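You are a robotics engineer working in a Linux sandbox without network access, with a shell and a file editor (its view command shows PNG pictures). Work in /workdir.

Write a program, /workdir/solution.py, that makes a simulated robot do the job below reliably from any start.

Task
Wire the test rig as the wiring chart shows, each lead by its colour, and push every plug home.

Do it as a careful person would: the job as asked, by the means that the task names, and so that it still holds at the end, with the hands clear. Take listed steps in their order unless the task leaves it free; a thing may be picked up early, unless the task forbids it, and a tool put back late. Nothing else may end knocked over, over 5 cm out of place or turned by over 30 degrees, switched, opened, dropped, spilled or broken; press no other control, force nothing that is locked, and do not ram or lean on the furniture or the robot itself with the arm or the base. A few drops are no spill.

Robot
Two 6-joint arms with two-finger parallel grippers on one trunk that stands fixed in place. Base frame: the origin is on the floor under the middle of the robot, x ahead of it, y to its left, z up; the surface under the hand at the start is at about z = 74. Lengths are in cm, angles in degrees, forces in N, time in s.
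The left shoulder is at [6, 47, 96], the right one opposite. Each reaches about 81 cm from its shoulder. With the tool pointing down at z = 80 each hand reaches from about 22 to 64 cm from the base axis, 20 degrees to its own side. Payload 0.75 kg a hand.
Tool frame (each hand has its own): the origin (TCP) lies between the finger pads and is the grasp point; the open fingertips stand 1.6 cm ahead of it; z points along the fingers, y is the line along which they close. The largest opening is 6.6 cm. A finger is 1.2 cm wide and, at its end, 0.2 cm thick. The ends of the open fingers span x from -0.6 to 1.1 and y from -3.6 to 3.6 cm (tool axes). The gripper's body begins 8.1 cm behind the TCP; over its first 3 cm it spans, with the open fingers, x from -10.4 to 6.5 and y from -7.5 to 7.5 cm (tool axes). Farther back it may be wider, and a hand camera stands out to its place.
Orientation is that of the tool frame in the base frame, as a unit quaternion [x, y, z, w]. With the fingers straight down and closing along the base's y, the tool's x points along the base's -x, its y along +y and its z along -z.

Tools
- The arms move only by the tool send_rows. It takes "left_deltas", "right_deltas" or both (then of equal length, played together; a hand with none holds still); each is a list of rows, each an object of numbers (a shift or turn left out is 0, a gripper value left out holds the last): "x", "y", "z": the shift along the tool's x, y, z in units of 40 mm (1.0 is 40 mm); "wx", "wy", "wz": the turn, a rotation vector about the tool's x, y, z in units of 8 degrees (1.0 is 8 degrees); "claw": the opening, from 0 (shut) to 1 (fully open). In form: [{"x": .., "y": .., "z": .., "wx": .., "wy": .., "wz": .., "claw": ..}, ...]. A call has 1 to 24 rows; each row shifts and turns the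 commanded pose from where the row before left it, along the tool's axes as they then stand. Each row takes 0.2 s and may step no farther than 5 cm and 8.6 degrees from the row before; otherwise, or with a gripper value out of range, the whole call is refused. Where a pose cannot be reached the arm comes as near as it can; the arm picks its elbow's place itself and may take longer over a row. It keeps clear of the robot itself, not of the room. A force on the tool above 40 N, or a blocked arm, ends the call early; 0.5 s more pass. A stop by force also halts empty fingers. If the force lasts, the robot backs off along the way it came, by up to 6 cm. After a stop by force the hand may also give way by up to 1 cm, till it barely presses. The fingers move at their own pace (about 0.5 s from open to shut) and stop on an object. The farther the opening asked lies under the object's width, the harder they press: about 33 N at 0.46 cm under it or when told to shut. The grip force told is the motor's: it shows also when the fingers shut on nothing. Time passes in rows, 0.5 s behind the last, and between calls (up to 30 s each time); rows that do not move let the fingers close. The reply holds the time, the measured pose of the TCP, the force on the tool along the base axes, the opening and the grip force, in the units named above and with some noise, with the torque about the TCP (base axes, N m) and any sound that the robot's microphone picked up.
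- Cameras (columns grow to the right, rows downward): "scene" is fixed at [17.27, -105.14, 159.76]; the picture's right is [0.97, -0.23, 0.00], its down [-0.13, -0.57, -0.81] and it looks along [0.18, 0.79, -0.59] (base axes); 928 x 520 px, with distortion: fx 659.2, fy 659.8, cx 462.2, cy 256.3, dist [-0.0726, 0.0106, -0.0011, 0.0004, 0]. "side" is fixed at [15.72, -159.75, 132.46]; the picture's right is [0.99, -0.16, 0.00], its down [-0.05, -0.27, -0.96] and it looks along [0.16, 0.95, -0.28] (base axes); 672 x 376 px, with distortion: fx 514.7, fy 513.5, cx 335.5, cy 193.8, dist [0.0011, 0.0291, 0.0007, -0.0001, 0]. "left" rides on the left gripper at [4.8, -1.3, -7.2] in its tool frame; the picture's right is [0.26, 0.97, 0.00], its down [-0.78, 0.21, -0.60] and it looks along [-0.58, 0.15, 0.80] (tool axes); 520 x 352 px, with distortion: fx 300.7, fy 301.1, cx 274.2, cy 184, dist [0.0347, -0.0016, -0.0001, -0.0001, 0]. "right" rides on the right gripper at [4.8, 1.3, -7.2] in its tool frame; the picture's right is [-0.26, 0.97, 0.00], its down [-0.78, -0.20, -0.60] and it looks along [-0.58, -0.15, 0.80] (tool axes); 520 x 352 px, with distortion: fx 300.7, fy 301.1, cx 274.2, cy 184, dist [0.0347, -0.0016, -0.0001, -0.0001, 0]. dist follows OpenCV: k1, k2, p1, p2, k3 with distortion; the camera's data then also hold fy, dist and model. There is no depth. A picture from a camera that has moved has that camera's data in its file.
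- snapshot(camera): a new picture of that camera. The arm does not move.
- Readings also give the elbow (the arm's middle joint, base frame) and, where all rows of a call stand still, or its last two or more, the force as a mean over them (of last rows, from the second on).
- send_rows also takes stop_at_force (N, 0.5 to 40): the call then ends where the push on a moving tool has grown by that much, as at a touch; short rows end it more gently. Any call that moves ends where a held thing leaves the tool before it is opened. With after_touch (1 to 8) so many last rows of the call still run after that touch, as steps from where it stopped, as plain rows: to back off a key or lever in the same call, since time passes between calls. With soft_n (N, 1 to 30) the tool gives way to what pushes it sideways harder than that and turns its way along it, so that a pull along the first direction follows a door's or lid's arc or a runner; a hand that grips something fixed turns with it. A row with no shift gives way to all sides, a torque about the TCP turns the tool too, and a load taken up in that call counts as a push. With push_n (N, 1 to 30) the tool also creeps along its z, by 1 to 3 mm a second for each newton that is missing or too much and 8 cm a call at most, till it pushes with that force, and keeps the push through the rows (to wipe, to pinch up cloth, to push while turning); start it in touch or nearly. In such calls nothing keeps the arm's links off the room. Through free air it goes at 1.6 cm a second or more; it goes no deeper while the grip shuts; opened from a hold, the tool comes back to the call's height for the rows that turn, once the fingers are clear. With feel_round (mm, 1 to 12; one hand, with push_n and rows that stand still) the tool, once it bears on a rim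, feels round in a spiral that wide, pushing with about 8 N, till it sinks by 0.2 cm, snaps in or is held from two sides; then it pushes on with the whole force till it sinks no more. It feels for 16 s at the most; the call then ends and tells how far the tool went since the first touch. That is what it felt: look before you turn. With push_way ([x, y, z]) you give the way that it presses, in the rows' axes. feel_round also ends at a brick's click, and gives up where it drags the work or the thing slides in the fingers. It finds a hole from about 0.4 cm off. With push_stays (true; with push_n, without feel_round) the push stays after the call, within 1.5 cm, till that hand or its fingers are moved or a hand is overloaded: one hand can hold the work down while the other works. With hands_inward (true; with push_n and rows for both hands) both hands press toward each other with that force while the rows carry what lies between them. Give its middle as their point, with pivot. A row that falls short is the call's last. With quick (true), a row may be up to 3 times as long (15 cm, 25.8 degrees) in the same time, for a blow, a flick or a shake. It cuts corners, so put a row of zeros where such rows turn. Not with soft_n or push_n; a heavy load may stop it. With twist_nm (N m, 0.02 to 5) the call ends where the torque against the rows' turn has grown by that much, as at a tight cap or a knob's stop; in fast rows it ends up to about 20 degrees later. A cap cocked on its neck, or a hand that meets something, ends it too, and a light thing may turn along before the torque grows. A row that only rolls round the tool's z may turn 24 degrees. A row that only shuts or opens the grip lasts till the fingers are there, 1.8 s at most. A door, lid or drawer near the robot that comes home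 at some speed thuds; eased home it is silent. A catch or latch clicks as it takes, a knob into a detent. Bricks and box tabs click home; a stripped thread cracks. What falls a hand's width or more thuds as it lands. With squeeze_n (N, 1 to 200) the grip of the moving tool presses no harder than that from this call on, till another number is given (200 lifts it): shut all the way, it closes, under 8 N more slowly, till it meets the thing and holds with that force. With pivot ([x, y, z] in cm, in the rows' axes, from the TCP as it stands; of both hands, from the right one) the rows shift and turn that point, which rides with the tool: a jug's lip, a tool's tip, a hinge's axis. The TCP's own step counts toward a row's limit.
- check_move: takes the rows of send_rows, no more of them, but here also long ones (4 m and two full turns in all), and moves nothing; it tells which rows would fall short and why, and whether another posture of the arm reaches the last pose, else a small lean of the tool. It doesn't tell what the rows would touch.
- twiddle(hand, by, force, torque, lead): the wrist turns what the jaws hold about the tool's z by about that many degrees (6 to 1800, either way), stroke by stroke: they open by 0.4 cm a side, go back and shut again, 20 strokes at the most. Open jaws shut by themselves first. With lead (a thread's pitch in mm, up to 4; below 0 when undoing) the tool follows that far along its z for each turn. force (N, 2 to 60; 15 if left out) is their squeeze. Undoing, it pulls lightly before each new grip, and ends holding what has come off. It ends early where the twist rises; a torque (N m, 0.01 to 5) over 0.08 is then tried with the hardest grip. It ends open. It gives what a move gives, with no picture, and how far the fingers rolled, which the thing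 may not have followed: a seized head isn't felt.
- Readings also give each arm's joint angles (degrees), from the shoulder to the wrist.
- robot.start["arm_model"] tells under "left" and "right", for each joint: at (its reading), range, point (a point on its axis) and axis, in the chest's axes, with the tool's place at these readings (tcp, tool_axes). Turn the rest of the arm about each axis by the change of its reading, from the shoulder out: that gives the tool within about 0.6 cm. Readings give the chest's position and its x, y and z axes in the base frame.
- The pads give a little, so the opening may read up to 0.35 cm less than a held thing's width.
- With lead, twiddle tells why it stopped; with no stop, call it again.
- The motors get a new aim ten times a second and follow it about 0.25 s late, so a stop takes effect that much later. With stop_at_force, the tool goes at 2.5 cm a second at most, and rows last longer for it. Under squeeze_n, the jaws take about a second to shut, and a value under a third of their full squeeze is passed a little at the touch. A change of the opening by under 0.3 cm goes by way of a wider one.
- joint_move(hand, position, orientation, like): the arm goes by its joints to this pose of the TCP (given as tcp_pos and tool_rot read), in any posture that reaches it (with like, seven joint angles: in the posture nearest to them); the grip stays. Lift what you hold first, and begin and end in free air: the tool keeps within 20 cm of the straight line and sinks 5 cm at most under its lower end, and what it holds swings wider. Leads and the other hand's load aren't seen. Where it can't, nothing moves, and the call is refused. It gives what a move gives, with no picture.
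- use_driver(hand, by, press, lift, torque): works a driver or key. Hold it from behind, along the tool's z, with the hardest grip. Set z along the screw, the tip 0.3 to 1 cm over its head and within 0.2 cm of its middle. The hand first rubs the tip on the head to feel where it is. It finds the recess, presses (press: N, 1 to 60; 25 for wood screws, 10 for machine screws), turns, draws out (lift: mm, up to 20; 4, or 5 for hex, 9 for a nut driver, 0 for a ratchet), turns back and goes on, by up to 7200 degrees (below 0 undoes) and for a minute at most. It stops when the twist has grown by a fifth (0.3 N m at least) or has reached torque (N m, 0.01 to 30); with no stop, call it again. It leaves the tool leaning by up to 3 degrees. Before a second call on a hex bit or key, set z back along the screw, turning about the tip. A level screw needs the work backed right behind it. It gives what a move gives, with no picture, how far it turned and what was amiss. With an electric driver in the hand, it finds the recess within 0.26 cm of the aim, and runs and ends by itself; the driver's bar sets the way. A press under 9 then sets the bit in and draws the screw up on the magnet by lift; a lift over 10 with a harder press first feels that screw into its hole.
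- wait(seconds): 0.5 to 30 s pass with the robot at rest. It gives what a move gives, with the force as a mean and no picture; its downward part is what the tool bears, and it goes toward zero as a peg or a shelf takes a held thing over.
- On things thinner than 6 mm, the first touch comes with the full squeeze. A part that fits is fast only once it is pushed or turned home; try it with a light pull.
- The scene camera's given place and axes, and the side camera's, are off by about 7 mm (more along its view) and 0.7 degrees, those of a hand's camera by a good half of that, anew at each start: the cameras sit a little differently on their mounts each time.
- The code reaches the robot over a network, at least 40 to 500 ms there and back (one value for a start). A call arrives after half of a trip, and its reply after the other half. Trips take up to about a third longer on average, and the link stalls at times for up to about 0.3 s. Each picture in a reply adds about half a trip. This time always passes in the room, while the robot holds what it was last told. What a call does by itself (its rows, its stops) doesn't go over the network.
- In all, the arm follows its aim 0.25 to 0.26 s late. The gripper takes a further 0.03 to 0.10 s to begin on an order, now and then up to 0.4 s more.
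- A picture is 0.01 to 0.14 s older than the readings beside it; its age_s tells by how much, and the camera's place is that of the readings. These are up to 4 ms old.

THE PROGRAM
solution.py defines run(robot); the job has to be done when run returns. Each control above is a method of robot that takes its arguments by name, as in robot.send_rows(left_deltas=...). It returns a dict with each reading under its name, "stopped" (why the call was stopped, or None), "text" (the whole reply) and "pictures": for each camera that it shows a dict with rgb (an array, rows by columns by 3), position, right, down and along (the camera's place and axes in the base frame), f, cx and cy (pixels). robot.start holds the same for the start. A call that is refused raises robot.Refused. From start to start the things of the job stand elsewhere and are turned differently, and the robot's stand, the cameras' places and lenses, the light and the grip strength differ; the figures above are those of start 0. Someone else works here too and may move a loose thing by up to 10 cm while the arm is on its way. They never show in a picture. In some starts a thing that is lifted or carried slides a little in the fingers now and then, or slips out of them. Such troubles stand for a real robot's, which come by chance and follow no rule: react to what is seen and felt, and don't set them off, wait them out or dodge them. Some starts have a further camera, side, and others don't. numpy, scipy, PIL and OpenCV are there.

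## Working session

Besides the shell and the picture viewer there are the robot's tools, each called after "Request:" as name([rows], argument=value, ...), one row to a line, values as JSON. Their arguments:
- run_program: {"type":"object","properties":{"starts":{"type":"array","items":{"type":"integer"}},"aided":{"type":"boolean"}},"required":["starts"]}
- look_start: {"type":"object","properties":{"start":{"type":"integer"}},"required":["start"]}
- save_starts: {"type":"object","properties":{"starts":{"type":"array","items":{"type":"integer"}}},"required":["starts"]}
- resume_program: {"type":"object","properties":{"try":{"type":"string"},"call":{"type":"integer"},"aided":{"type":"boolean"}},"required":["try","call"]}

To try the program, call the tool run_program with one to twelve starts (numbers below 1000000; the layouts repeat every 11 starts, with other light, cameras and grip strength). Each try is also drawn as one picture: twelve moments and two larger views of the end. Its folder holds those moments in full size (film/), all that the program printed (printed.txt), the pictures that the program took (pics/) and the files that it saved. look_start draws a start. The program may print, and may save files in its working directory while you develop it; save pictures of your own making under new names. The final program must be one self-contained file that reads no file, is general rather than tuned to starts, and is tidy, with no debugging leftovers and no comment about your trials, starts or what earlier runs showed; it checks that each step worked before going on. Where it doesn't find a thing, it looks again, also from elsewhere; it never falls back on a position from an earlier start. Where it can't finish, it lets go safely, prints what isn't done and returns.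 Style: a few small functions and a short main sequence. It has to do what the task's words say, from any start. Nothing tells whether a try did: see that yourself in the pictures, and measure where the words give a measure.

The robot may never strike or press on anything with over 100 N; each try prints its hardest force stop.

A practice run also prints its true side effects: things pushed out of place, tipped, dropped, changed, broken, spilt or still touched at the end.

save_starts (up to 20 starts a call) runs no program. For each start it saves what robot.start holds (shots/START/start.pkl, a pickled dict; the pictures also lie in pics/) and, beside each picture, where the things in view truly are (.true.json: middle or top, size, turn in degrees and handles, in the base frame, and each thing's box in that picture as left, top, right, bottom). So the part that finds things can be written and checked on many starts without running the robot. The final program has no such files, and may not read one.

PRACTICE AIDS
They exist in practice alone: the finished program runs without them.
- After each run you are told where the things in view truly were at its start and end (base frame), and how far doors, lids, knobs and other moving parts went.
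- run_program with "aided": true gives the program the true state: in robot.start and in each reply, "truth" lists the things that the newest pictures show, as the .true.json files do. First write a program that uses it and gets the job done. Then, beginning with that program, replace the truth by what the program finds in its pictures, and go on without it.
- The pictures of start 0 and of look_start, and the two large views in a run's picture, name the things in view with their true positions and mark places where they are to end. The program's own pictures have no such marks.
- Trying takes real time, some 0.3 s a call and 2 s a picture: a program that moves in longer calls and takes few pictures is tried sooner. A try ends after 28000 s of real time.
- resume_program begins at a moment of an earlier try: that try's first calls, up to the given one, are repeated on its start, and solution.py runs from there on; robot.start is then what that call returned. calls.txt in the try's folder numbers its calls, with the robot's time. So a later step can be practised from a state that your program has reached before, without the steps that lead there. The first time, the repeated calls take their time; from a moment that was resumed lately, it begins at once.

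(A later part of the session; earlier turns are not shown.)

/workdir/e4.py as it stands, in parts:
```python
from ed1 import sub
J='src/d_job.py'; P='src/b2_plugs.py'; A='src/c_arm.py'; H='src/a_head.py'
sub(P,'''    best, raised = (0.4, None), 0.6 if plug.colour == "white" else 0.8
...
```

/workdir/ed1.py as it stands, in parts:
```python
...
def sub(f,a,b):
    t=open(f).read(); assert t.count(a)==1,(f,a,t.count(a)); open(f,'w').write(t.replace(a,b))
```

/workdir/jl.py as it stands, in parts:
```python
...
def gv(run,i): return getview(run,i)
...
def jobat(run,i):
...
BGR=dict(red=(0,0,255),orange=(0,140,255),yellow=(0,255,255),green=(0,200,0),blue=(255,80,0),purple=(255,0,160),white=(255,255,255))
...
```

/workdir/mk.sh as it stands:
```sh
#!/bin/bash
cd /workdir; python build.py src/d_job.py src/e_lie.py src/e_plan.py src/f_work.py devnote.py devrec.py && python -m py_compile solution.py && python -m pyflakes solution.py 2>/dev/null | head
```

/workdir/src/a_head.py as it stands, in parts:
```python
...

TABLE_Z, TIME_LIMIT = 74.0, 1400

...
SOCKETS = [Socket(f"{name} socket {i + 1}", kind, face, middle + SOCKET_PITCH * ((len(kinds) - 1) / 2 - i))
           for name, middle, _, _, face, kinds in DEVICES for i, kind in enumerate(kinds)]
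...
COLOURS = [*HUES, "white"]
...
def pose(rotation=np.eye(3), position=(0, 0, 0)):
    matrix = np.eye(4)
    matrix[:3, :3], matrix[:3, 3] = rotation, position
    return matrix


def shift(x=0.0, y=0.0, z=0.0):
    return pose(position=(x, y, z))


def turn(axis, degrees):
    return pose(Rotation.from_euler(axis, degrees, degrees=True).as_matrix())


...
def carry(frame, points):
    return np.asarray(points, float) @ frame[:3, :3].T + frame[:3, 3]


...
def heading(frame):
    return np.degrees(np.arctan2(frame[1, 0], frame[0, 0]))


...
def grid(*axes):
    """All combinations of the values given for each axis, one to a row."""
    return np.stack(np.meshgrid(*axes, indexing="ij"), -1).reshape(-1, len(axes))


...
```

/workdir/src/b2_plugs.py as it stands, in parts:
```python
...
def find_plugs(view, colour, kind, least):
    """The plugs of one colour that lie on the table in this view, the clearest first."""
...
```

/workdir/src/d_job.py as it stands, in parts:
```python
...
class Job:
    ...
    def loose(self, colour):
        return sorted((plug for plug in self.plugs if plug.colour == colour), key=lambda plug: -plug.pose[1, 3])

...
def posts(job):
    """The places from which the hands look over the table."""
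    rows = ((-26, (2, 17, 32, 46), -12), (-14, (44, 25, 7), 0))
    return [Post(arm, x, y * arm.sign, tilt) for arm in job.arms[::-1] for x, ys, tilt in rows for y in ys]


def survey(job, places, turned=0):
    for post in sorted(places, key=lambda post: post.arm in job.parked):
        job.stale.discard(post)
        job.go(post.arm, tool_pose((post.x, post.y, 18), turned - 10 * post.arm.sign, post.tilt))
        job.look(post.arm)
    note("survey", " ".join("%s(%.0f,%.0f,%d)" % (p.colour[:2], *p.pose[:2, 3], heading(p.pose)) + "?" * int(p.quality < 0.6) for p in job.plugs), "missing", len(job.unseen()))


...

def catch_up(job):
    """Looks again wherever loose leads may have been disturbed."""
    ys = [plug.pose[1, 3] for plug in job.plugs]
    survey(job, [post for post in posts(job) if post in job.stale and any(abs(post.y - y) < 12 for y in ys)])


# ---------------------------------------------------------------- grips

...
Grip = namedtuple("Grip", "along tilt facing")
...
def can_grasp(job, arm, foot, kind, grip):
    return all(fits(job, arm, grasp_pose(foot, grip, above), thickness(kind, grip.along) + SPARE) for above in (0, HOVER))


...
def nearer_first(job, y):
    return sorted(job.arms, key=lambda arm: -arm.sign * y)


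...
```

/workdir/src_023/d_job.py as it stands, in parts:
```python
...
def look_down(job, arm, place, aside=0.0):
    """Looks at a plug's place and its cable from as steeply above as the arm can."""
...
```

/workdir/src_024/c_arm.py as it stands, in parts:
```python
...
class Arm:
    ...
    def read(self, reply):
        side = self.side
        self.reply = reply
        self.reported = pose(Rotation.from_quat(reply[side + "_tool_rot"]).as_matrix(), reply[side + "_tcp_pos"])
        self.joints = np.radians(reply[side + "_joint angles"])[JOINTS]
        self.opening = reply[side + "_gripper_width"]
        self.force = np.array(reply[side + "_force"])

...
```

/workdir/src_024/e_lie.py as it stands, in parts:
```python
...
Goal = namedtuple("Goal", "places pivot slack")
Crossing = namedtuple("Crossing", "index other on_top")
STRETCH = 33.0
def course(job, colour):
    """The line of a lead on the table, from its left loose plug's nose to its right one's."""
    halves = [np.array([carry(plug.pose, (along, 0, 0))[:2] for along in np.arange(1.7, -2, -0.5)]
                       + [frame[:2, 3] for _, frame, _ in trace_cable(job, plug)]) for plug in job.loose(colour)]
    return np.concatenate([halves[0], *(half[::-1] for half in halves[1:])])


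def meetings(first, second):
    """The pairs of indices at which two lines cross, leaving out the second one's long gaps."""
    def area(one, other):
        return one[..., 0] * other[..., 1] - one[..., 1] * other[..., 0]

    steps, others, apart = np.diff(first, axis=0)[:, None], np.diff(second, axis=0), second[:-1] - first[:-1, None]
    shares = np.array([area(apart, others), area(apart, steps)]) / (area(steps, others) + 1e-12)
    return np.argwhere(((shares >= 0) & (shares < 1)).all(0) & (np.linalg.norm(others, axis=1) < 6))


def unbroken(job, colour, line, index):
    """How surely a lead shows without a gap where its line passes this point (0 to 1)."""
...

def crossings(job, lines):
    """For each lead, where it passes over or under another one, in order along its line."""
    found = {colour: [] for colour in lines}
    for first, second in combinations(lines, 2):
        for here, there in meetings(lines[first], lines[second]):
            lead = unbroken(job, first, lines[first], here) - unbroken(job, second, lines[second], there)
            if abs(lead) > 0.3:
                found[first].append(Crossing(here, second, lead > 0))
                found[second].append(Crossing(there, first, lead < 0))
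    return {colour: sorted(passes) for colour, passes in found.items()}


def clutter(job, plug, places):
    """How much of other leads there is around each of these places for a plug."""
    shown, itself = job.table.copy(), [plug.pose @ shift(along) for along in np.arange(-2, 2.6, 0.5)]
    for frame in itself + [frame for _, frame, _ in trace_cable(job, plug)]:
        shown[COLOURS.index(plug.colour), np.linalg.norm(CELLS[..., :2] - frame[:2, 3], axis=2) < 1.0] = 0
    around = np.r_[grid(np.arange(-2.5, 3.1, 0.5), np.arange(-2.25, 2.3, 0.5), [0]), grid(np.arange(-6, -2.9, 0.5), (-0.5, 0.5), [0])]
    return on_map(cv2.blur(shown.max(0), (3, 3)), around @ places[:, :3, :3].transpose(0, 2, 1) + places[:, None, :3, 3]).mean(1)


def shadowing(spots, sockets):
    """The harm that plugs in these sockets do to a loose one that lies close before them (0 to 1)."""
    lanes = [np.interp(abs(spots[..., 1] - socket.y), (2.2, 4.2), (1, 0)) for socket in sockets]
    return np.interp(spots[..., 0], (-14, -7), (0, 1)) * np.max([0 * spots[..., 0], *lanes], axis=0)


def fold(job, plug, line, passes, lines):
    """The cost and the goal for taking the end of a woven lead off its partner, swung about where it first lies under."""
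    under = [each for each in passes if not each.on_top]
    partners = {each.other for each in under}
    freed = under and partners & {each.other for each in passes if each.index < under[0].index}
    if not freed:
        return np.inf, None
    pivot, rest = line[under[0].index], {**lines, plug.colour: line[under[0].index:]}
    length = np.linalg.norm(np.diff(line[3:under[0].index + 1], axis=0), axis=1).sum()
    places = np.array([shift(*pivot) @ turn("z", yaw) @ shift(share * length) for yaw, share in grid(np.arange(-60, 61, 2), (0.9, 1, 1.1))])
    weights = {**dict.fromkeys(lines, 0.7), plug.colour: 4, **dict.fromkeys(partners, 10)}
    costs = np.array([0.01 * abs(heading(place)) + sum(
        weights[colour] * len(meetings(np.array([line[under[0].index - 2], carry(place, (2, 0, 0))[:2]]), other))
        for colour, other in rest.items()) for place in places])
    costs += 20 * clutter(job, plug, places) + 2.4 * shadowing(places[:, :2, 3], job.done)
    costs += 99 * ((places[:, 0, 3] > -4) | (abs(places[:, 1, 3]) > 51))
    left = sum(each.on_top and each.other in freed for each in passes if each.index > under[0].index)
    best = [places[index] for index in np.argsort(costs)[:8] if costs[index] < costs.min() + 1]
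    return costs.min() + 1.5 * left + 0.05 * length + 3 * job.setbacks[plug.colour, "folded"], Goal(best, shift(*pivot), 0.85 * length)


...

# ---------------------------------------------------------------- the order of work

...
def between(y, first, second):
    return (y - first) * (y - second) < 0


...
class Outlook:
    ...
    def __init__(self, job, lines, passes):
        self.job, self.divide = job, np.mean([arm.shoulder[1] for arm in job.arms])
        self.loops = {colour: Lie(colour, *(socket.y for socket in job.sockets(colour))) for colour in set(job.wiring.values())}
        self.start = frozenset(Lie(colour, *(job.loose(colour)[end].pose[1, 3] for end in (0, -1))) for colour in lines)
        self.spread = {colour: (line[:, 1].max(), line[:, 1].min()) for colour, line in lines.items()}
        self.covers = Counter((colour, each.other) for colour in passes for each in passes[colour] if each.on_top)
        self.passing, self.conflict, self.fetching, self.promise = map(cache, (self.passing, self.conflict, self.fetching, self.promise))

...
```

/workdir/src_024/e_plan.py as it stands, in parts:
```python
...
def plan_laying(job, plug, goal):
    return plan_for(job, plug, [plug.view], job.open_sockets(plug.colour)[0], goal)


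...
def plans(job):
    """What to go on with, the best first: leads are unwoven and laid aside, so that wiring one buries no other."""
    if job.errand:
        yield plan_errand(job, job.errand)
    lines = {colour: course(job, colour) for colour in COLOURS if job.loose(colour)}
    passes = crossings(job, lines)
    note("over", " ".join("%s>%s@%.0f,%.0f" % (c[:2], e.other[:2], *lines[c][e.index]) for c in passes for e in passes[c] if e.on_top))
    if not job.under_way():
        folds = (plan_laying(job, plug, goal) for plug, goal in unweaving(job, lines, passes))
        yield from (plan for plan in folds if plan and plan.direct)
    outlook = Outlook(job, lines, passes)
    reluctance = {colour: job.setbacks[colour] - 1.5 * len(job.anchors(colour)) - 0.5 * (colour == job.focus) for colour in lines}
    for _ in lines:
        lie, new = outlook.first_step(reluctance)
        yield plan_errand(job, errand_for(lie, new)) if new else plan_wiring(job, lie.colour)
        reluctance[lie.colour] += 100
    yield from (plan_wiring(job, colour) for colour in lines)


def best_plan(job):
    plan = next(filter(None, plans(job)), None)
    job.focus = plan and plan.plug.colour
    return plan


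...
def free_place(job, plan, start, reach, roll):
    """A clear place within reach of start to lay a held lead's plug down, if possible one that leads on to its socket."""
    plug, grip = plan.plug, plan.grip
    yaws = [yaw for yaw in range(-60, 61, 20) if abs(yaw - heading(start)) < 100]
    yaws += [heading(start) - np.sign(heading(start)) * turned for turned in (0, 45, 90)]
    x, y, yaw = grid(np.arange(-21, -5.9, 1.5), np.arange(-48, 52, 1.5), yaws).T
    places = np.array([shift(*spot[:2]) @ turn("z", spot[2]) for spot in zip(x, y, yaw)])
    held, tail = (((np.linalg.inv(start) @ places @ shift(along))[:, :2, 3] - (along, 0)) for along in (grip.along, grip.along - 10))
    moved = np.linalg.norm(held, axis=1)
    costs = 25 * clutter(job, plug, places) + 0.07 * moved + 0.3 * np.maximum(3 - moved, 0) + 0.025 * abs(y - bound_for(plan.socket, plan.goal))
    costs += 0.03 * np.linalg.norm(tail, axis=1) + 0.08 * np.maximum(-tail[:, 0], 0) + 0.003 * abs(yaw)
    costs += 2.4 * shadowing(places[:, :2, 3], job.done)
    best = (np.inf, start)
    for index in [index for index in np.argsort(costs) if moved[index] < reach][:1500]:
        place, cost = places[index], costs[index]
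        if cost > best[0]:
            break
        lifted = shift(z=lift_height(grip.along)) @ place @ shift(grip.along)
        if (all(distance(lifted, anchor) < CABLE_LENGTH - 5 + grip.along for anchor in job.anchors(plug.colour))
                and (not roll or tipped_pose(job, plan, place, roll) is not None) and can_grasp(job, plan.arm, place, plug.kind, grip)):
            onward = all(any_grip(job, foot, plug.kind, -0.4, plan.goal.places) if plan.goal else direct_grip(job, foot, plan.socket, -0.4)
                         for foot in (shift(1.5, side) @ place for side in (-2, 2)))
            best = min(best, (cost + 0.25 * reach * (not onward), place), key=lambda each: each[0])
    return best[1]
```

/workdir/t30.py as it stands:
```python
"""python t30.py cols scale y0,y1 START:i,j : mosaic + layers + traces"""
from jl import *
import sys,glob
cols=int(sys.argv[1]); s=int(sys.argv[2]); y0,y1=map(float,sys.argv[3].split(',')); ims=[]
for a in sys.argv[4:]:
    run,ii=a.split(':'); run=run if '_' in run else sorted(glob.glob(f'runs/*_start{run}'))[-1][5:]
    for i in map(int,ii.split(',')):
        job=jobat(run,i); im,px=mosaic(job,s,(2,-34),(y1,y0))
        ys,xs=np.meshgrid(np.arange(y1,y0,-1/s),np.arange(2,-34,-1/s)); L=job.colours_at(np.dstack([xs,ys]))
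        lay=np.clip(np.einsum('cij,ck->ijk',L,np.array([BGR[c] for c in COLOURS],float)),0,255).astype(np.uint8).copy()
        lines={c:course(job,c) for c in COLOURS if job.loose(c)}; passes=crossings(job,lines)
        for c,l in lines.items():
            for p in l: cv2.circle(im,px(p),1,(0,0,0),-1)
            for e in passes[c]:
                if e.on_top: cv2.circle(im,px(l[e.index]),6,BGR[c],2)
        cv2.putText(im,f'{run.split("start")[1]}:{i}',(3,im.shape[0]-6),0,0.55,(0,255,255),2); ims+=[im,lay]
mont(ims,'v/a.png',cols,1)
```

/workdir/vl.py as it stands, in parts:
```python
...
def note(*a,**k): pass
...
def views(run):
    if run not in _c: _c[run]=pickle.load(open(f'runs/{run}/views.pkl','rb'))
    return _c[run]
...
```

View /workdir/v/a.png

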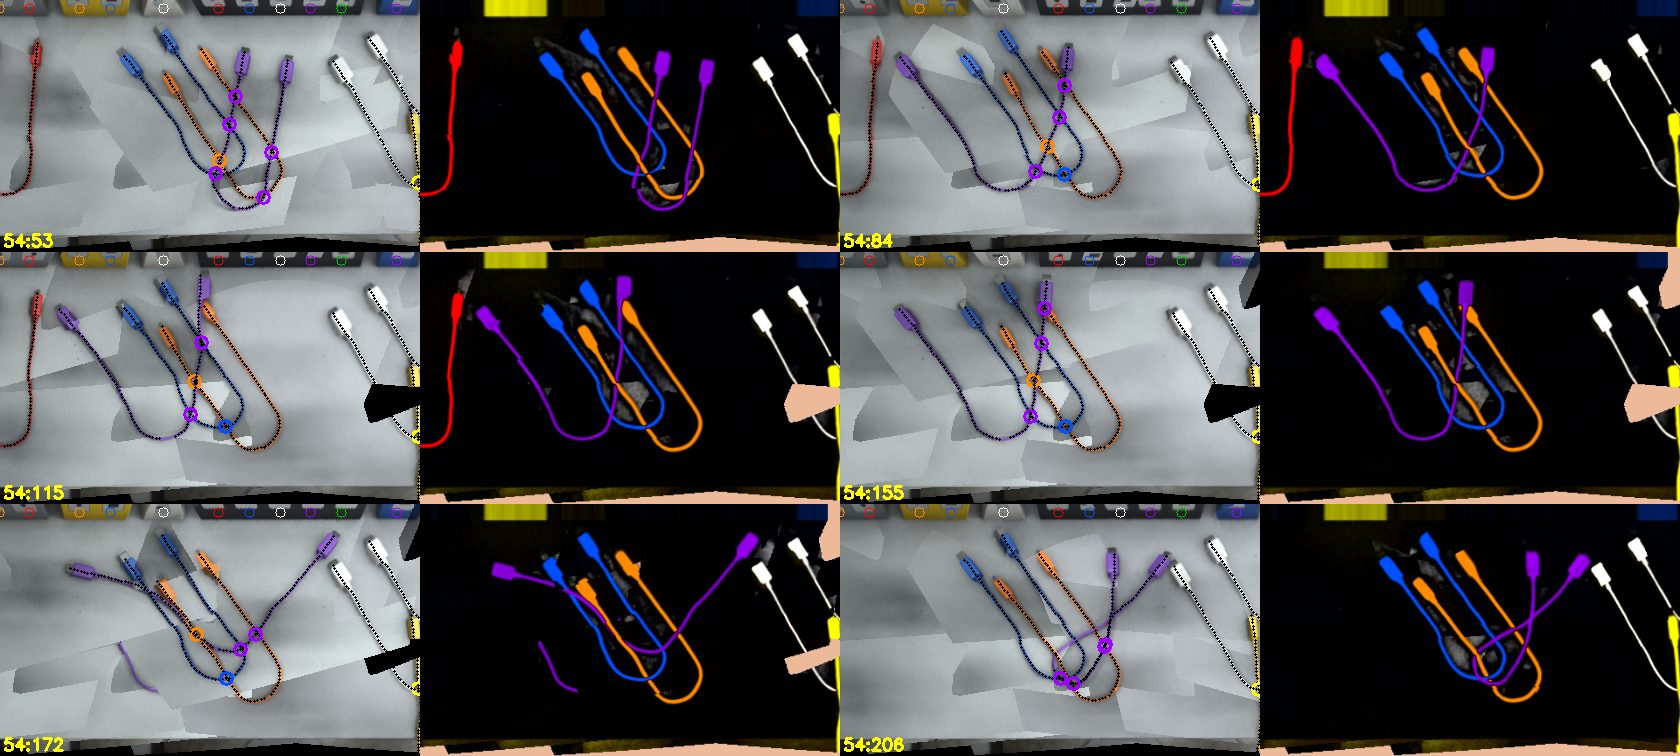

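```bash
cd /workdir && cat > e1.py <<'EOF'
from ed1 import sub
s=open('src/e_lie.py').read()
a=s.index('def crossings'); b=s.index('def clutter')
s=s[:a]+'''def without_bights(passes):
    """The crossings of two woven leads, less any two that go when one lead slips off the other sideways."""
    for one, other in combinations(passes, 2):
        apart = any(between(each.indices[colour], one.indices[colour], other.indices[colour]) for each in passes for colour in one.indices)
        if one.upper == other.upper and not apart and any(each.upper != one.upper for each in passes):
            return without_bights([each for each in passes if each not in (one, other)])
    return passes


def crossings(job, lines):
    """Where one lead passes over another, and the points where it isn't clear which of two does."""
    clear, unclear = [], []
    for pair in combinations(lines, 2):
        passes = []
        for indices in meetings(*map(lines.get, pair)):
            first, second = (unbroken(job, colour, lines[colour], index) for colour, index in zip(pair, indices))
            if abs(first - second) > 0.3:
                passes.append(Crossing(*(pair if first > second else pair[::-1]), dict(zip(pair, indices))))
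            else:
                unclear.append(lines[pair[0]][indices[0]])
        clear += without_bights(passes)
    return clear, unclear


def tangle(covers):
    """How many crossings, given as pairs of upper and lower lead, remain when the top and bottom leads are taken away in turn."""
    uppers, lowers = ({pair[side] for pair in covers} for side in (0, 1))
    inner = [(upper, lower) for upper, lower in covers if upper in lowers and lower in uppers]
    return len(inner) if len(inner) == len(covers) else tangle(inner)


'''+s[b:]
a=s.index('def fold'); b=s.index('# ---------------------------------------------------------------- the order of work')
s=s[:a]+'''def fold(job, plug, end, lines, passes):
    """The cost and the goal for undoing a tangle with one end of a lead, which swings about where it first lies under."""
    colour, line = plug.colour, lines[plug.colour][::-1 if end else 1]
    along = [(len(line) - 2 - each.indices[colour] if end else each.indices[colour]) if colour in each.indices else np.inf for each in passes]
    pin = min((index for index, each in zip(along, passes) if each.lower == colour), default=0)
    before, kept = tangle([each[:2] for each in passes]), [each[:2] for index, each in zip(along, passes) if index >= pin]
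    if tangle(kept) == before:
        return np.inf, None

    def rate(place):
        laid = np.array([line[pin - 2], carry(place, (2, 0, 0))[:2]])
        met = [other for other, rest in {**lines, colour: line[pin:]}.items() for _ in meetings(laid, rest)]
        gain = before - tangle(kept + [(colour, other) for other in met if other != colour])
        return 0.7 * len(met) + 2 * met.count(colour) + 0.01 * abs(heading(place)) + (4 / gain if gain > 0 else 99)

    length = np.linalg.norm(np.diff(line[3:pin + 1], axis=0), axis=1).sum()
    places = np.array([shift(*line[pin]) @ turn("z", yaw) @ shift(share * length) for yaw, share in grid(np.arange(-60, 61, 2), (0.9, 1, 1.1))])
    costs = [*map(rate, places)] + 20 * clutter(job, plug, places) + 2.4 * shadowing(places[:, :2, 3], job.done)
    costs += 99 * ((places[:, 0, 3] > -4) | (abs(places[:, 1, 3]) > 51))
    best = [places[index] for index in np.argsort(costs)[:8] if costs[index] < costs.min() + 1]
    return costs.min() + 0.05 * length + 3 * job.setbacks[colour, "folded"], Goal(best, shift(*line[pin]), 0.85 * length)


def unweaving(job, lines, passes):
    """The plugs that can be laid so as to part leads that are hooked into each other, the best first."""
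    ways = [(*fold(job, plug, end, lines, passes), plug) for colour in lines for end, plug in enumerate(job.loose(colour))]
    note("folds", " ".join("%s(%.0f,%.0f)>(%.0f,%.0f,%.0f) %.1f" % (p.colour[:2], *p.pose[:2, 3], *g.places[0][:2, 3], heading(g.places[0]), c) for c, g, p in ways if g), quiet=not any(g for c, g, p in ways))
    return [(plug, goal) for cost, goal, plug in sorted(ways, key=lambda way: way[0]) if cost < 16]


def catch_up(job):
    """Looks again wherever loose leads may have been disturbed, and closely at crossings that aren't clear."""
    ys = [plug.pose[1, 3] for plug in job.plugs]
    survey(job, [post for post in posts(job) if post in job.stale and any(abs(post.y - y) < 12 for y in ys)])
    for x, y in crossings(job, courses(job))[1][:4]:
        if not job.setbacks["unclear", x // 3, y // 3]:
            job.setbacks["unclear", x // 3, y // 3] += 1
            note("unclear", x, y)
            look_down(job, nearer_first(job, y)[0], shift(x + 3.5, y))


'''+s[b:]
s=s.replace('Crossing = namedtuple("Crossing", "index other on_top")','# Two leads that cross, and how far along the line of each that is.\nCrossing = namedtuple("Crossing", "upper lower indices")')
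s=s.replace('''def meetings(''','''def courses(job):
    return {colour: course(job, colour) for colour in COLOURS if job.loose(colour)}


def meetings(''')
s=s.replace('Counter((colour, each.other) for colour in passes for each in passes[colour] if each.on_top)','Counter(each[:2] for each in passes)')
open('src/e_lie.py','w').write(s)
s=open('src/d_job.py').read()
a=s.index('def catch_up'); b=s.index('# ---------------------------------------------------------------- grips')
s=s[:a]+s[b:]
open('src/d_job.py','w').write(s)
sub('src/e_plan.py','''    lines = {colour: course(job, colour) for colour in COLOURS if job.loose(colour)}
    passes = crossings(job, lines)
    note("over", " ".join("%s>%s@%.0f,%.0f" % (c[:2], e.other[:2], *lines[c][e.index]) for c in passes for e in passes[c] if e.on_top))
''','''    lines = courses(job)
    passes, _ = crossings(job, lines)
    note("over", " ".join("%s>%s@%.0f,%.0f" % (e.upper[:2], e.lower[:2], *lines[e.upper][e.indices[e.upper]]) for e in passes), "unclear", len(_))
''')
sub('t30.py','passes=crossings(job,lines)','passes,unc=crossings(job,lines)')
sub('t30.py','''            for e in passes[c]:
                if e.on_top: cv2.circle(im,px(l[e.index]),6,BGR[c],2)
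''','''            for e in passes:
                if e.upper==c: cv2.circle(im,px(l[e.indices[c]]),6,BGR[c],2)
        for p in unc: cv2.drawMarker(im,px(p),(0,0,255),cv2.MARKER_SQUARE,14,1)
''')
EOF
python e1.py; timeout 560 python t29.py 024 44 45 46 47 48 49 50 51 52 53 54 | cut -c1-260
```

```text
0
    over or>bl@-27,14 unclear 0
    order 20.1 gr(-37/-43>-42/-48) re(41/35>52/46) ye or pu(5/-1>-18/-24) bl wh pu re gr
    -> green [ -7. -43.] right Grip(along=-0.4, tilt=16, facing=False) True Errand(colour='green', moves=[(1, -47.5), (0, -42)], patience=6) [ -7. -48.] 2.7 s
1
    over or>bl@-25,19 or>bl@-24,13 pu>wh@-29,-6 wh>pu@-18,-5 unclear 0
    folds pu(-11,4)>(12,-29,-38) 103.5 wh(-8,-8)>(-6,3,22) 3.6
    -> white [-8. -8.] right Grip(along=-0.4, tilt=26, facing=False) True None [-6.  3.] 1.8 s
2
    over bl>re@-21,35 re>bl@-18,36 gr>ye@-26,-31 gr>ye@-17,-32 unclear 0
    folds re(-7,38)>(-8,31,-18) 3.5 bl(-3,26)>(-5,14,-60) 101.9
    -> red [-7. 38.] left Grip(along=-0.4, tilt=16, facing=False) True None [-8. 31.] 1.6 s
3
    over bl>re@-22,29 bl>re@-13,27 ye>gr@-19,-22 ye>gr@-22,-23 ye>gr@-20,-29 ye>gr@-13,-26 unclear 0
    order 20.4 ye(-19/-24>-43/-48) pu(2/-4>-20/-26) or(11/5>3/-2) bl re or wh pu gr ye
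    -> yellow [-10. -24.] right Grip(along=-0.4, tilt=16, facing=False) True Errand(colour='yellow', moves=[(1, -48.5), (0, -43)], patience=6) [ -7. -48.] 2.1 s
4
    over or>bl@-15,16 bl>or@-21,21 unclear 0
    folds or(-11,14)>(-10,23,10) 4.2 bl(-10,26)>(19,2,-22) 103.1
    -> orange [-11.  14.] left Grip(along=-0.4, tilt=16, facing=False) True None [-10.  23.] 1.6 s
5
    over or>bl@-19,15 or>bl@-24,12 or>bl@-17,8 unclear 1
    order 19.5 gr(-37/-43>-42/-48) re(44/38>52/46) ye or pu(5/-2>-18/-23) bl wh pu re gr
    -> green [ -9. -43.] right Grip(along=-0.4, tilt=16, facing=False) True Errand(colour='green', moves=[(1, -47.5), (0, -42)], patience=6) [ -7. -48.] 1.8 s
6
    over or>pu@-23,7 or>pu@-14,9 gr>ye@-25,-27 unclear 0
    order 21.6 re(44/38>52/46) or(16/10>40/34) wh(-10/-16>14/8) bl(26/20>28/22) gr(-25/-31>-10/-15) ye gr pu wh bl or re
    -> red [-8. 44.] left Grip(along=-0.4, tilt=16, facing=False) True Errand(colour='red', moves=[(0, 51.5), (1, 46)], patience=6) [-7. 52.] 2.3 s
7
    over pu>or@-24,3 or>pu@-19,5 wh>ye@-15,-16 ye>wh@-24,-19 unclear 0
    folds or(-10,11)>(-9,1,-4) 3.3 ye(-9,-25)>(21,-1,22) 103.1 pu(-3,-2)>(4,20,32) 103.5 wh(-11,-14)>(-11,-21,-12) 3.0
    -> white [-11. -14.] right Grip(along=-0.4, tilt=16, facing=False) True None [-11. -21.] 2.6 s
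8
    over pu>wh@-24,2 wh>pu@-15,-3 unclear 0
    folds pu(-6,5)>(17,-23,-32) 103.4 wh(-6,-7)>(-6,2,0) 4.5
    -> white [-6. -7.] left Grip(along=-0.4, tilt=16, facing=False) True None [-6.  2.] 1.4 s
9
    over or>pu@-23,4 wh>ye@-16,-13 wh>ye@-22,-16 unclear 0
    order 21.9 bl(26/20>23/18) re(39/33>52/46) or ye(-23/-28>-50/-55) pu(3/-3>-20/-26) bl wh pu gr ye re
    -> blue [-8. 20.] left Grip(along=-0.4, tilt=16, facing=False) True Errand(colour='blue', moves=[(1, 17.5), (0, 23)], patience=6) [-7. 18.] 2.5 s
10
    over or>pu@-21,9 pu>or@-12,6 ye>wh@-24,-20 pu>bl@-23,9 pu>bl@-16,7 unclear 1
    folds or(-10,15)>(26,2,-6) 103.1 pu(-7,5)>(-9,13,20) 7.2
    -> purple [-7.  5.] left Grip(along=-0.4, tilt=16, facing=False) True None [-9. 13.] 1.4 s
```

```bash
cd /workdir && cat > t34.py <<'EOF'
from jl import *
import sys,jl
jl.note=lambda *a,quiet=False: quiet or print('   ',*['%.1f'%x if isinstance(x,float) else x for x in a])
job=jobat('024_start54',53); lines=courses(job); passes,unc=crossings(job,lines); print(unc)
for i in meetings(lines['orange'],lines['blue']):
    print(i,unbroken(job,'orange',lines['orange'],i[0]),unbroken(job,'blue',lines['blue'],i[1]))
    passes.append(Crossing('blue','orange',dict(orange=i[0],blue=i[1])))
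for p,g in unweaving(job,lines,passes): print(p.colour,[(x[:2,3].round(1),round(heading(x))) for x in g.places], plan_laying(job,p,g)[4:8])
for i in (84,115,155,172,206,297):
    job=jobat('024_start54',i); print(i); p=best_plan(job); print('    ->',p.plug.colour,p.plug.pose[:2,3].round(),p.arm.side,p.grip,p.direct,p.errand,p.goal and p.goal.places[0][:2,3].round())
EOF
timeout 500 python t34.py | cut -c1-400; grep -E "over|folds|order|DO|lay|MISHAP|POP|ROLL|survey|down" runs/024_start52/notes.txt | cut -c1-200 | sed -n 14,60p
```

```text
[array([-22.61,   7.68])]
[33 46] 0.014440421 0.0
    folds or(-10,15)>(-7,2,-20) 6.8 pu(-7,5)>(-7,17,32) 7.5 pu(-8,-1)>(-4,31,52) 102.4
orange [(array([-7.1,  2. ]), -20), (array([-9.9,  3.1]), -20), (array([-10.1,   2.6]), -22), (array([-8.5,  2.6]), -20), (array([-6.9,  2.6]), -18), (array([-7.3,  1.5]), -22), (array([-8.7,  2.1]), -22), (array([-10.3,   2.2]), -24)] (<vl.Arm object at 0x7f2b8eab5550>, Grip(along=-0.4, tilt=16, facing=False), np.True_, True)
purple [(array([-7.4, 17.1]), 32), (array([-8.7, 16.3]), 32), (array([-7.5, 14.1]), 22), (array([-8.9, 13.5]), 22), (array([-6.4, 15.1]), 24)] (<vl.Arm object at 0x7f2b8eab5550>, Grip(along=-0.4, tilt=16, facing=False), np.True_, True)
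84
    over bl>or@-23,8 or>pu@-19,10 pu>or@-10,8 ye>wh@-24,-20 pu>bl@-22,12 pu>bl@-15,9 unclear 0
    folds or(-10,16)>(-7,3,-16) 5.8 pu(-8,30)>(-5,36,60) 110.1 pu(-7,8)>(-6,18,30) 10.0
    -> orange [-10.  16.] left Grip(along=-0.4, tilt=16, facing=False) True None [-7.  3.]
115
    over bl>or@-23,8 or>pu@-16,12 ye>wh@-24,-20 pu>bl@-21,13 pu>bl@-11,11 unclear 0
    folds or(-10,16)>(-6,4,-12) 6.4 pu(-8,30)>(11,36,40) 111.2 pu(-3,11)>(-5,19,32) 13.4
    -> orange [-10.  16.] left Grip(along=-0.4, tilt=16, facing=False) True None [-6.  4.]
155
    over bl>or@-23,8 or>pu@-16,12 pu>or@-6,11 ye>wh@-24,-20 pu>bl@-21,13 pu>bl@-11,11 unclear 0
    folds or(-10,16)>(-6,4,-14) 5.8 pu(-8,30)>(11,36,40) 111.2 pu(-4,11)>(-4,19,30) 10.6
    -> orange [-10.  16.] left Grip(along=-0.4, tilt=16, facing=False) True None [-6.  4.]
172
    over bl>or@-23,8 or>pu@-17,12 pu>or@-17,4 ye>wh@-24,-20 pu>bl@-19,6 unclear 1
    folds or(-10,17)>(-13,22,56) 4.1 bl(-7,21)>(-4,25,54) 102.8 pu(-4,-7)>(5,20,22) 109.1
    order 30.3 ye(-19/-25>-44/-50) pu(28/-7>2/-3) wh(-9/-14>-22/-28) pu bl(21/16>28/22) or(17/10>38/33) bl or wh gr ye re
    -> yellow [-15. -25.] right Grip(along=-0.4, tilt=16, facing=False) True Errand(colour='yellow', moves=[(1, -49.5), (0, -44)], patience=6) [ -7. -50.]
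206
    over pu>or@-24,7 pu>or@-18,2 pu>or@-18,2 ye>wh@-24,-20 pu>bl@-23,8 unclear 3
    order 15.5 ye(-19/-25>-44/-50) wh(-9/-14>-22/-28) pu or bl re wh gr ye
    -> yellow [-16. -25.] right Grip(along=-0.4, tilt=16, facing=False) True Errand(colour='yellow', moves=[(1, -49.5), (0, -44)], patience=6) [ -7. -50.]
297
    over pu>or@-24,7 pu>or@-24,7 pu>or@-19,2 pu>or@-18,2 pu>bl@-23,8 unclear 2
    order 9.2 pu or bl re wh gr ye
    -> purple [-7. -5.] left Grip(along=-0.4, tilt=26, facing=False) False None None
80 over pu>wh@-25,1
80 order 18.12 pu(5/-1>-22/-28) wh(2/-13>-6/-13) bl(34/28>6/0) re(43/37>52/46) or bl wh re pu gr
82 DO right (-0.40 34 False) True True 0.00 purple [-4.21 -1.32  0.57] 7.12 -1.69 (CLEAR [-13.  -27.5])
86 down [0.08 0.04 0.15] [ -7.6 -13.    5.2]
87 lay [-4.06 -1.17] 7.13 [-10.  -27.5] -25.00
94 PLAN 2 purple CONTROLLER socket 4 [-6.  5.] t 150 33
99 DO left (-0.80 16 False) False False 2.10 purple [-8.08  3.25  0.88] 55.75 3.39 (CLEAR [ -7. -22.])
103 down [0.02 0.09 0.66] [-2.2  2.2 10.8]
103 MISHAP a finger came down on something
107 PLAN 3 purple CONTROLLER socket 4 [-8.  3.] t 169 36
110 over 
110 order 12.06 re(43/37>52/46) wh(1/-13>-6/-13) bl(34/28>6/0) or bl wh pu gr re
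113 over 
113 order 11.55 re(43/37>52/46) wh(1/-13>-6/-13) bl(34/28>6/0) or bl wh pu gr re
115 DO left (-0.40 16 False) True True 0.00 red [-10.28  42.57   0.66] -27.75 0.97 (CLEAR [-7.  51.5])
119 down [ 0.   -0.05 -0.01] [-0.6  1.5  3.3]
120 lay [-10.29  42.52] -27.72 [-7.  51.5] 0.00
129 survey or(-5,12,-10) or(-4,18,-10) re(-7,51,-2) re(-13,37,-38) bl(-4,28,-12) bl(-3,34,-11) wh(-5,1,0) wh(-10,-13,-30) pu(-8,3,58) pu(-10,-27,-31) gr(-10,-42,10) gr(-11,-36,8)? missing 2
131 survey or(-5,12,-10) or(-4,18,-10) re(-7,51,-2) re(-13,37,-38) bl(-4,28,-12) bl(-3,34,-11) wh(-5,1,1) wh(-10,-13,-30) pu(-8,3,60) pu(-10,-27,-31) gr(-10,-42,10) gr(-11,-36,8)? missing 2
133 DO left (-0.40 16 False) True True 0.70 red [-13.12  37.3    0.65] -39.43 -0.28 (CLEAR [-7. 46.])
137 down [ 0.02 -0.11  0.22] [-0.9  1.2 10.7]
140 lay [-15.57  39.61] -39.20 [-7. 46.] 0.00
164 survey or(-4,18,-9) or(-5,12,-10) re(-7,46,1) re(-8,51,12) bl(-4,28,-13) bl(-3,34,-13) wh(-10,-13,-29) wh(-5,1,1)? pu(-10,-27,-30) pu(-8,3,59) gr(-11,-36,8) gr(-10,-42,10) ye(-4,-29,17)? missing 2
164 over pu>wh@-9,1 pu>wh@-18,-7
164 order 18.68 bl(34/28>30/24) or(18/12>40/34) pu wh gr ye bl or re
167 over pu>wh@-9,1 pu>wh@-18,-7
167 order 18.18 bl(34/28>30/24) or(18/12>40/34) pu wh gr bl ye or re
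169 DO left (-0.40 16 False) True True 0.00 blue [-4.2  27.58  0.7 ] -13.33 -0.35 (CLEAR [-7.  24.5])
173 down [ 0.23 -0.05  0.11] [-5.7  1.3  2.9]
174 lay [-3.83 27.56] -13.74 [-7.  24.5] 0.00
183 DO left (-0.40 16 False) True True 0.00 blue [-6.97 33.94  0.7 ] 21.37 -0.43 (CLEAR [-7. 30.])
187 down [-0.09  0.15 -0.06] [ 2.1 -0.3  3.6]
188 lay [-7.05 34.05] 21.56 [-7. 30.] 0.00
203 survey or(-4,18,-10) or(-5,12,-8) re(-7,46,1) re(-8,51,12) bl(-7,25,-11) bl(-7,30,-4) wh(-10,-13,-29) wh(-5,1,1)? pu(-10,-27,-30) pu(-8,3,59) gr(-11,-36,8) gr(-10,-42,10) ye(-4,-29,17)? missing 2
203 over pu>wh@-9,1 pu>wh@-18,-7
203 order 15.83 or(18/12>40/35) pu wh gr bl or ye re
205 over pu>wh@-19,-8
205 order 15.33 or(18/12>40/35) pu wh gr ye bl or re
207 DO left (-0.40 16 False) True True 0.00 orange [-4.02 17.95  0.67] -11.40 -0.62 (CLEAR [-7.  40.5])
211 down [-0.25  0.08 -0.14] [-1.6  1.6  3.2]
212 lay [-4.2  17.98] -11.53 [-7.  40.5] 0.00
223 DO left (-0.40 16 False) True True 0.00 orange [-6.02 13.88  0.66] -50.28 0.48 (CLEAR [-7. 35.])
227 down [-0.27 -0.01 -0.09] [ 1.9 -1.5  2.7]
228 lay [-6.32 13.91] -50.03 [-7. 35.] 0.00
249 survey or(-7,35,7) or(-8,41,13) re(-8,51,12) re(-7,46,0) bl(-8,25,-8) bl(-7,30,-3) wh(-5,1,0) wh(-9,-14,60)? pu(-8,3,59) pu(-10,-27,-30) gr(-11,-36,8) gr(-10,-42,10) ye(-4,-29,17)? missing 2
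249 over or>bl@-26,32 or>bl@-20,32 pu>wh@-9,1
249 order 14.28 pu wh gr ye bl or re
```

```bash
cd /workdir && sed -i 's|(4 / gain if gain > 0 else 99)|(6 / gain if gain > 0 else 99)|' src/e_lie.py && python t30.py 4 7 -40,20 52:80,94,110,164
```

```text
(no output)
```

View /workdir/v/a.png

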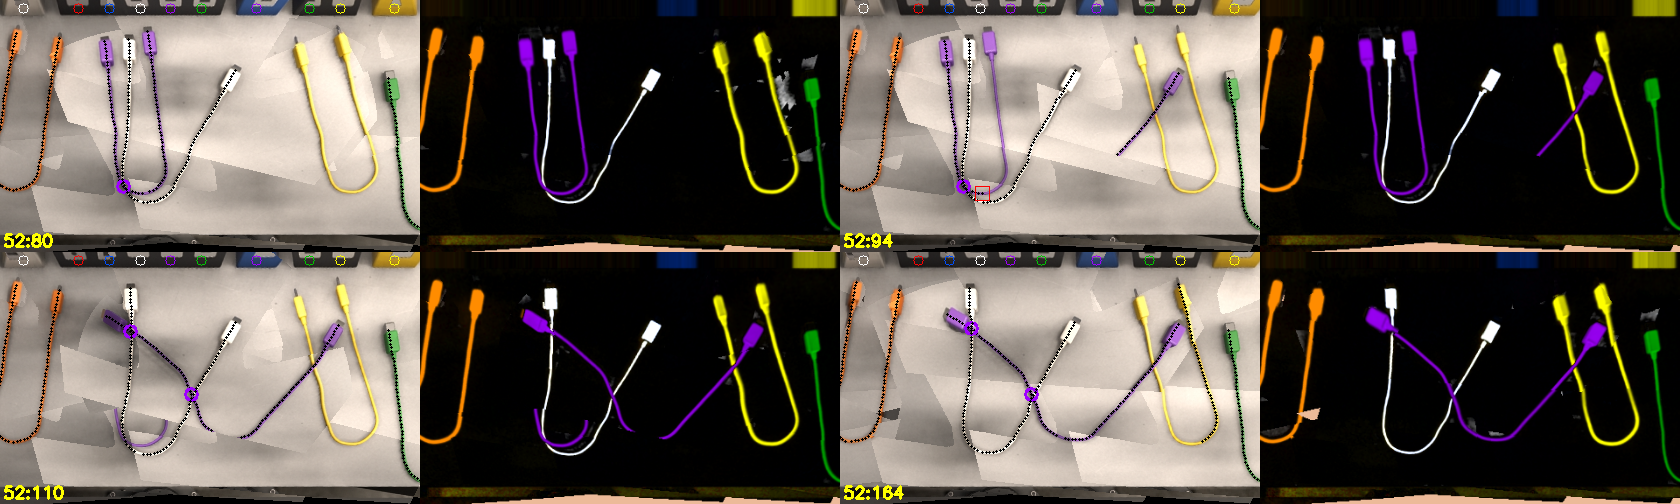

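```bash
cd /workdir && cat > t35.py <<'EOF'
from jl import *
for run in ('024_start52','024_start49','024_start44'):
    V=views(run)
    for k in [k for k in sorted(V) if k<52][8:]:
        v=gv(run,k); f=find_plugs(v,'yellow','jack',0.3)
        if f: print(run,k,[(p.pose[:2,3].round(1).tolist(),round(heading(p.pose)),round(float(p.quality),2)) for p in f])
EOF
timeout 300 python t35.py;  grep -E "DO|lay|MISHAP|POP|ROLL" runs/024_start50/notes.txt | grep -A1 purple | cut -c1-200 | head -40
```

```text
432 DO left (-0.40 16 False) True False 0.80 purple [-5.34 -2.43  0.58] -27.45 -0.33 -16.70
437 lay [-5.51 -2.4 ] -27.26 [-9. -3.] 17.74
460 DO left (-0.40 16 False) True False 1.20 purple [-7.86 -3.4   0.59] -14.41 -1.29 -16.70
465 lay [-7.82 -3.43] -14.49 [-10.5  -4.5] 0.00
488 DO left (-0.40 16 False) True False 1.60 purple [-9.52 -5.21  0.6 ] -29.15 -0.94 -16.70
493 lay [-9.5  -5.19] -28.71 [-12.  -3.] 16.29
514 DO left (-0.40 16 False) True False 2.00 purple [-10.92  -3.54   0.58] -14.13 -1.38 -16.70
519 lay [-10.73  -3.6 ] -14.00 [-13.5  -4.5] 0.00
537 PLAN 18 purple CONTROLLER socket 4 [-2.  3.] t 795 154
542 DO left (-0.40 39 False) True True 1.60 purple [-2.42  3.01  0.6 ] -27.51 -2.87 -4.40
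562 seat CONTROLLER socket 5 34 0.79 0.94 [-0.   -0.02  0.04] 2.17 14.20
--
567 DO right (-0.40 21 False) True True 0.00 purple [-11.46  -7.43   0.57] -18.05 -0.40 -16.70
598 DO left (-0.40 21 False) True True 0.00 white [-7.75 13.66  0.58] 6.63 -0.51 16.70
```

```bash
cd /workdir && cat > t35.py <<'EOF'
from jl import *
for run in ('024_start52','024_start49','024_start44'):
    V=views(run); print(sorted(V)[:20])
    for k in [k for k in sorted(V) if k<52]:
        v=gv(run,k); f=find_plugs(v,'yellow','jack',0.3)
        if f: print(run,k,[(p.pose[:2,3].round(1).tolist(),round(heading(p.pose)),round(float(p.quality),2)) for p in f])
EOF
timeout 300 python t35.py
```

```text
[22, 24, 26, 28, 30, 32, 34, 37, 39, 41, 43, 45, 47, 49, 52, 55, 67, 69, 71, 74]
024_start52 24 [([-6.1, -22.8], 16, 0.7), ([-4.5, -28.8], 16, 0.69), ([-6.0, -28.5], 30, 0.46)]
024_start52 26 [([-6.1, -22.8], 13, 0.68), ([-4.4, -28.8], 17, 0.65)]
024_start52 32 [([-6.0, -22.8], 17, 0.8), ([-4.3, -28.8], 17, 0.79)]
024_start52 34 [([-5.9, -28.3], 30, 0.4)]
[22, 24, 26, 28, 30, 32, 34, 37, 39, 41, 43, 45, 47, 49, 52, 54, 66, 68, 70, 82]
024_start49 24 [([-12.2, -24.0], -28, 0.7), ([-9.3, -18.5], -28, 0.61)]
024_start49 26 [([-12.2, -24.0], -28, 0.67)]
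024_start49 32 [([-12.1, -24.1], -28, 0.87), ([-9.4, -18.5], -29, 0.81)]
024_start49 34 [([-9.4, -18.5], -26, 0.8), ([-12.2, -24.0], -27, 0.68)]
[22, 24, 26, 28, 30, 32, 34, 37, 39, 41, 43, 45, 47, 49, 52, 54, 66, 68, 70, 82]
024_start44 22 [([-2.5, -15.8], -24, 0.93)]
024_start44 24 [([-5.4, -21.3], -28, 0.87), ([-2.5, -15.8], -27, 0.82)]
024_start44 26 [([-5.4, -21.3], -29, 0.84), ([-2.5, -15.8], -25, 0.81), ([-4.3, -15.9], -44, 0.36), ([-6.9, -21.3], -42, 0.32)]
024_start44 32 [([-2.5, -15.8], -25, 0.9), ([-5.3, -21.3], -28, 0.86)]
024_start44 34 [([-2.5, -15.8], -25, 0.9), ([-5.4, -21.3], -26, 0.79)]
```

```bash
cd /workdir && cat > t36.py <<'EOF'
from jl import *
import sys
job=jobat(sys.argv[1],int(sys.argv[2])); job.done=set()
L,R=job.arms; print(L.shoulder,R.shoulder)
sock=[s for s in SOCKETS if abs(s.y+16.7)<.1][0]; sl=[s for s in SOCKETS if abs(s.y-16.7)<.1][0]
for x in (-5,-9,-13,-17,-21):
    row=[]
    for yaw in (-60,-40,-20,0,20,40,60):
        f=lambda y: shift(x,y)@turn('z',yaw)
        l=[y for y in np.arange(10,-30,-1.) if can_grasp(job,L,f(y),'usb',Grip(-.4,16,False))]
        l2=[y for y in np.arange(10,-30,-1.) if can_grasp(job,L,f(y),'usb',Grip(-.4,34,False))]
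        r=[y for y in np.arange(-15,25,1.) if any(can_grasp(job,R,f(y),'usb',Grip(-.4,t,False)) for t in (21,42))]
        row.append('%3.0f/%3.0f|%3.0f'%(min(l,default=99),min(l2,default=99),max(r,default=-99)))
    print(x,'  '.join(row))
EOF
timeout 500 python t36.py 024_start50 432
```

```text
[-49.98  40.6   21.92] [-50.11 -53.59  22.22]
-5  -6/-13|-99   -6/-13|-15   -5/-11|-11   -3/ -7| -5   -1/ -2| -1    2/  3|  2    5/  8|  2
-9  -9/-16|-15   -9/-16|-12   -8/-13| -8   -7/-10| -3   -4/ -5|  2   -2/  0|  5    1/  5|  5
-13 -12/-19|-12  -12/-18| -9  -11/-15| -6   -9/-12| -1   -7/ -7|  4   -4/ -2|  7   -2/  2|  8
-17 -15/-21|-10  -15/-20| -7  -13/-17| -4  -11/-13|  1   -9/ -9|  5   -7/ -4|  9   -5/  0| 10
-21 -17/-23| -8  -17/-22| -5  -15/-19| -2  -13/-15|  2  -11/-10|  6   -9/ -6| 10   -7/ -2| 12
```

```bash
cd /workdir && cat > e1.py <<'EOF'
from ed1 import sub
sub('src/e_plan.py','''for foot in (shift(1.5, side) @ place for side in (-2, 2)))''','''for foot in (shift(1.5, side) @ place @ turn("z", -8 * side) for side in (-2, 2)))''')
sub('src/a_head.py','74.0, 1400','74.0, 1700')
EOF
python e1.py; ./mk.sh; rm -rf src_025; cp -r src src_025; cat devnote.py devrec.py | head -70
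```

```text
import time

NOTES=[]
def note(*a,quiet=False):
    def f(x):
        if isinstance(x,(float,np.floating)): return '%.2f'%x
        if isinstance(x,tuple): return '('+' '.join(map(f,x))+')'
        return str(x)
    if not quiet:
        n=len(REC.log)-1 if 'REC' in globals() else 0
        with open('notes.txt','a') as o: print(n,*map(f,a),file=o)
def extra(r):
    t=' | '.join(l for l in r['text'].split('\n') if not l.startswith(('time_s','left','right','chest','stopped')))
    return t.replace('the left tool went since the first touch','went').replace('the right tool went since the first touch','went')+' | '+str(r['stopped']).split('): ')[-1].split(';')[0]

# ---- dev recorder
import pickle as _pickle, traceback as _tb
np.set_printoptions(precision=2, suppress=True, linewidth=200)
def _strip(r):
    r = dict(r)
    if r.get("pictures"):
        r["pictures"] = {k: {a: b for a, b in p.items() if a != "rgb"} for k, p in r["pictures"].items()}
    return r
class _Rec:
    def __init__(s, robot):
        s._r = robot; s.start = robot.start; s.Refused = robot.Refused; s.log = [("start", {}, _strip(robot.start))]
    def __getattr__(s, name):
        f = getattr(s._r, name)
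        def call(**kw):
            try: r = f(**kw)
            except s.Refused as e:
                s.log.append((name, kw, {"refused": str(e)})); raise
            s.log.append((name, kw, _strip(r))); return r
        return call
_run = run
import builtins as _b
def run(robot):
    global REC
    REC = rec = _Rec(robot)
    try: _run(rec)
    except Exception: print(_tb.format_exc())
    finally: _pickle.dump(rec.log, open("log.pkl", "wb")); _pickle.dump(_VIEWS, open("views.pkl", "wb"))
_VIEWS, _LOOKS = {}, []
def _state(job):
    return dict(done=[s.name for s in job.done],wiring={s.name:c for s,c in job.wiring.items()},setbacks={getattr(k,"name",k):v for k,v in job.setbacks.items()},views=_LOOKS[::-1][:30],
        plugs=[(p.colour,p.kind,p.pose,p.quality,p.view.picture['index']) for p in job.plugs],parked=[a.side for a in job.parked],
        arms=[dict(calibration=a.calibration,joints=a.joints,reported=a.reported,covariance=a.covariance,opening=a.opening) for a in job.arms])
_glance0, _look0 = Job.glance, Job.look
def _glance(job,arm,*a,**k):
    pic,view=_glance0(job,arm,*a,**k); i=pic.picture['index']=len(REC.log)-1
    _VIEWS[i]=dict(pose=pic.pose,joints=pic.joints,opening=pic.opening,side=arm.side,tic=arm.tool_in_camera(),cal=arm.calibration,file=pic.picture.get('file'),lens={k:v for k,v in pic.picture.items() if k!='rgb'},kind='glance',**_state(job))
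    return pic,view
def _look(job,arm,*a,**k):
    v=_look0(job,arm,*a,**k); i=len(REC.log)-1; _LOOKS.append(i); _VIEWS[i].update(_state(job),kind='look'); return v
Job.glance, Job.look = _glance, _look
```

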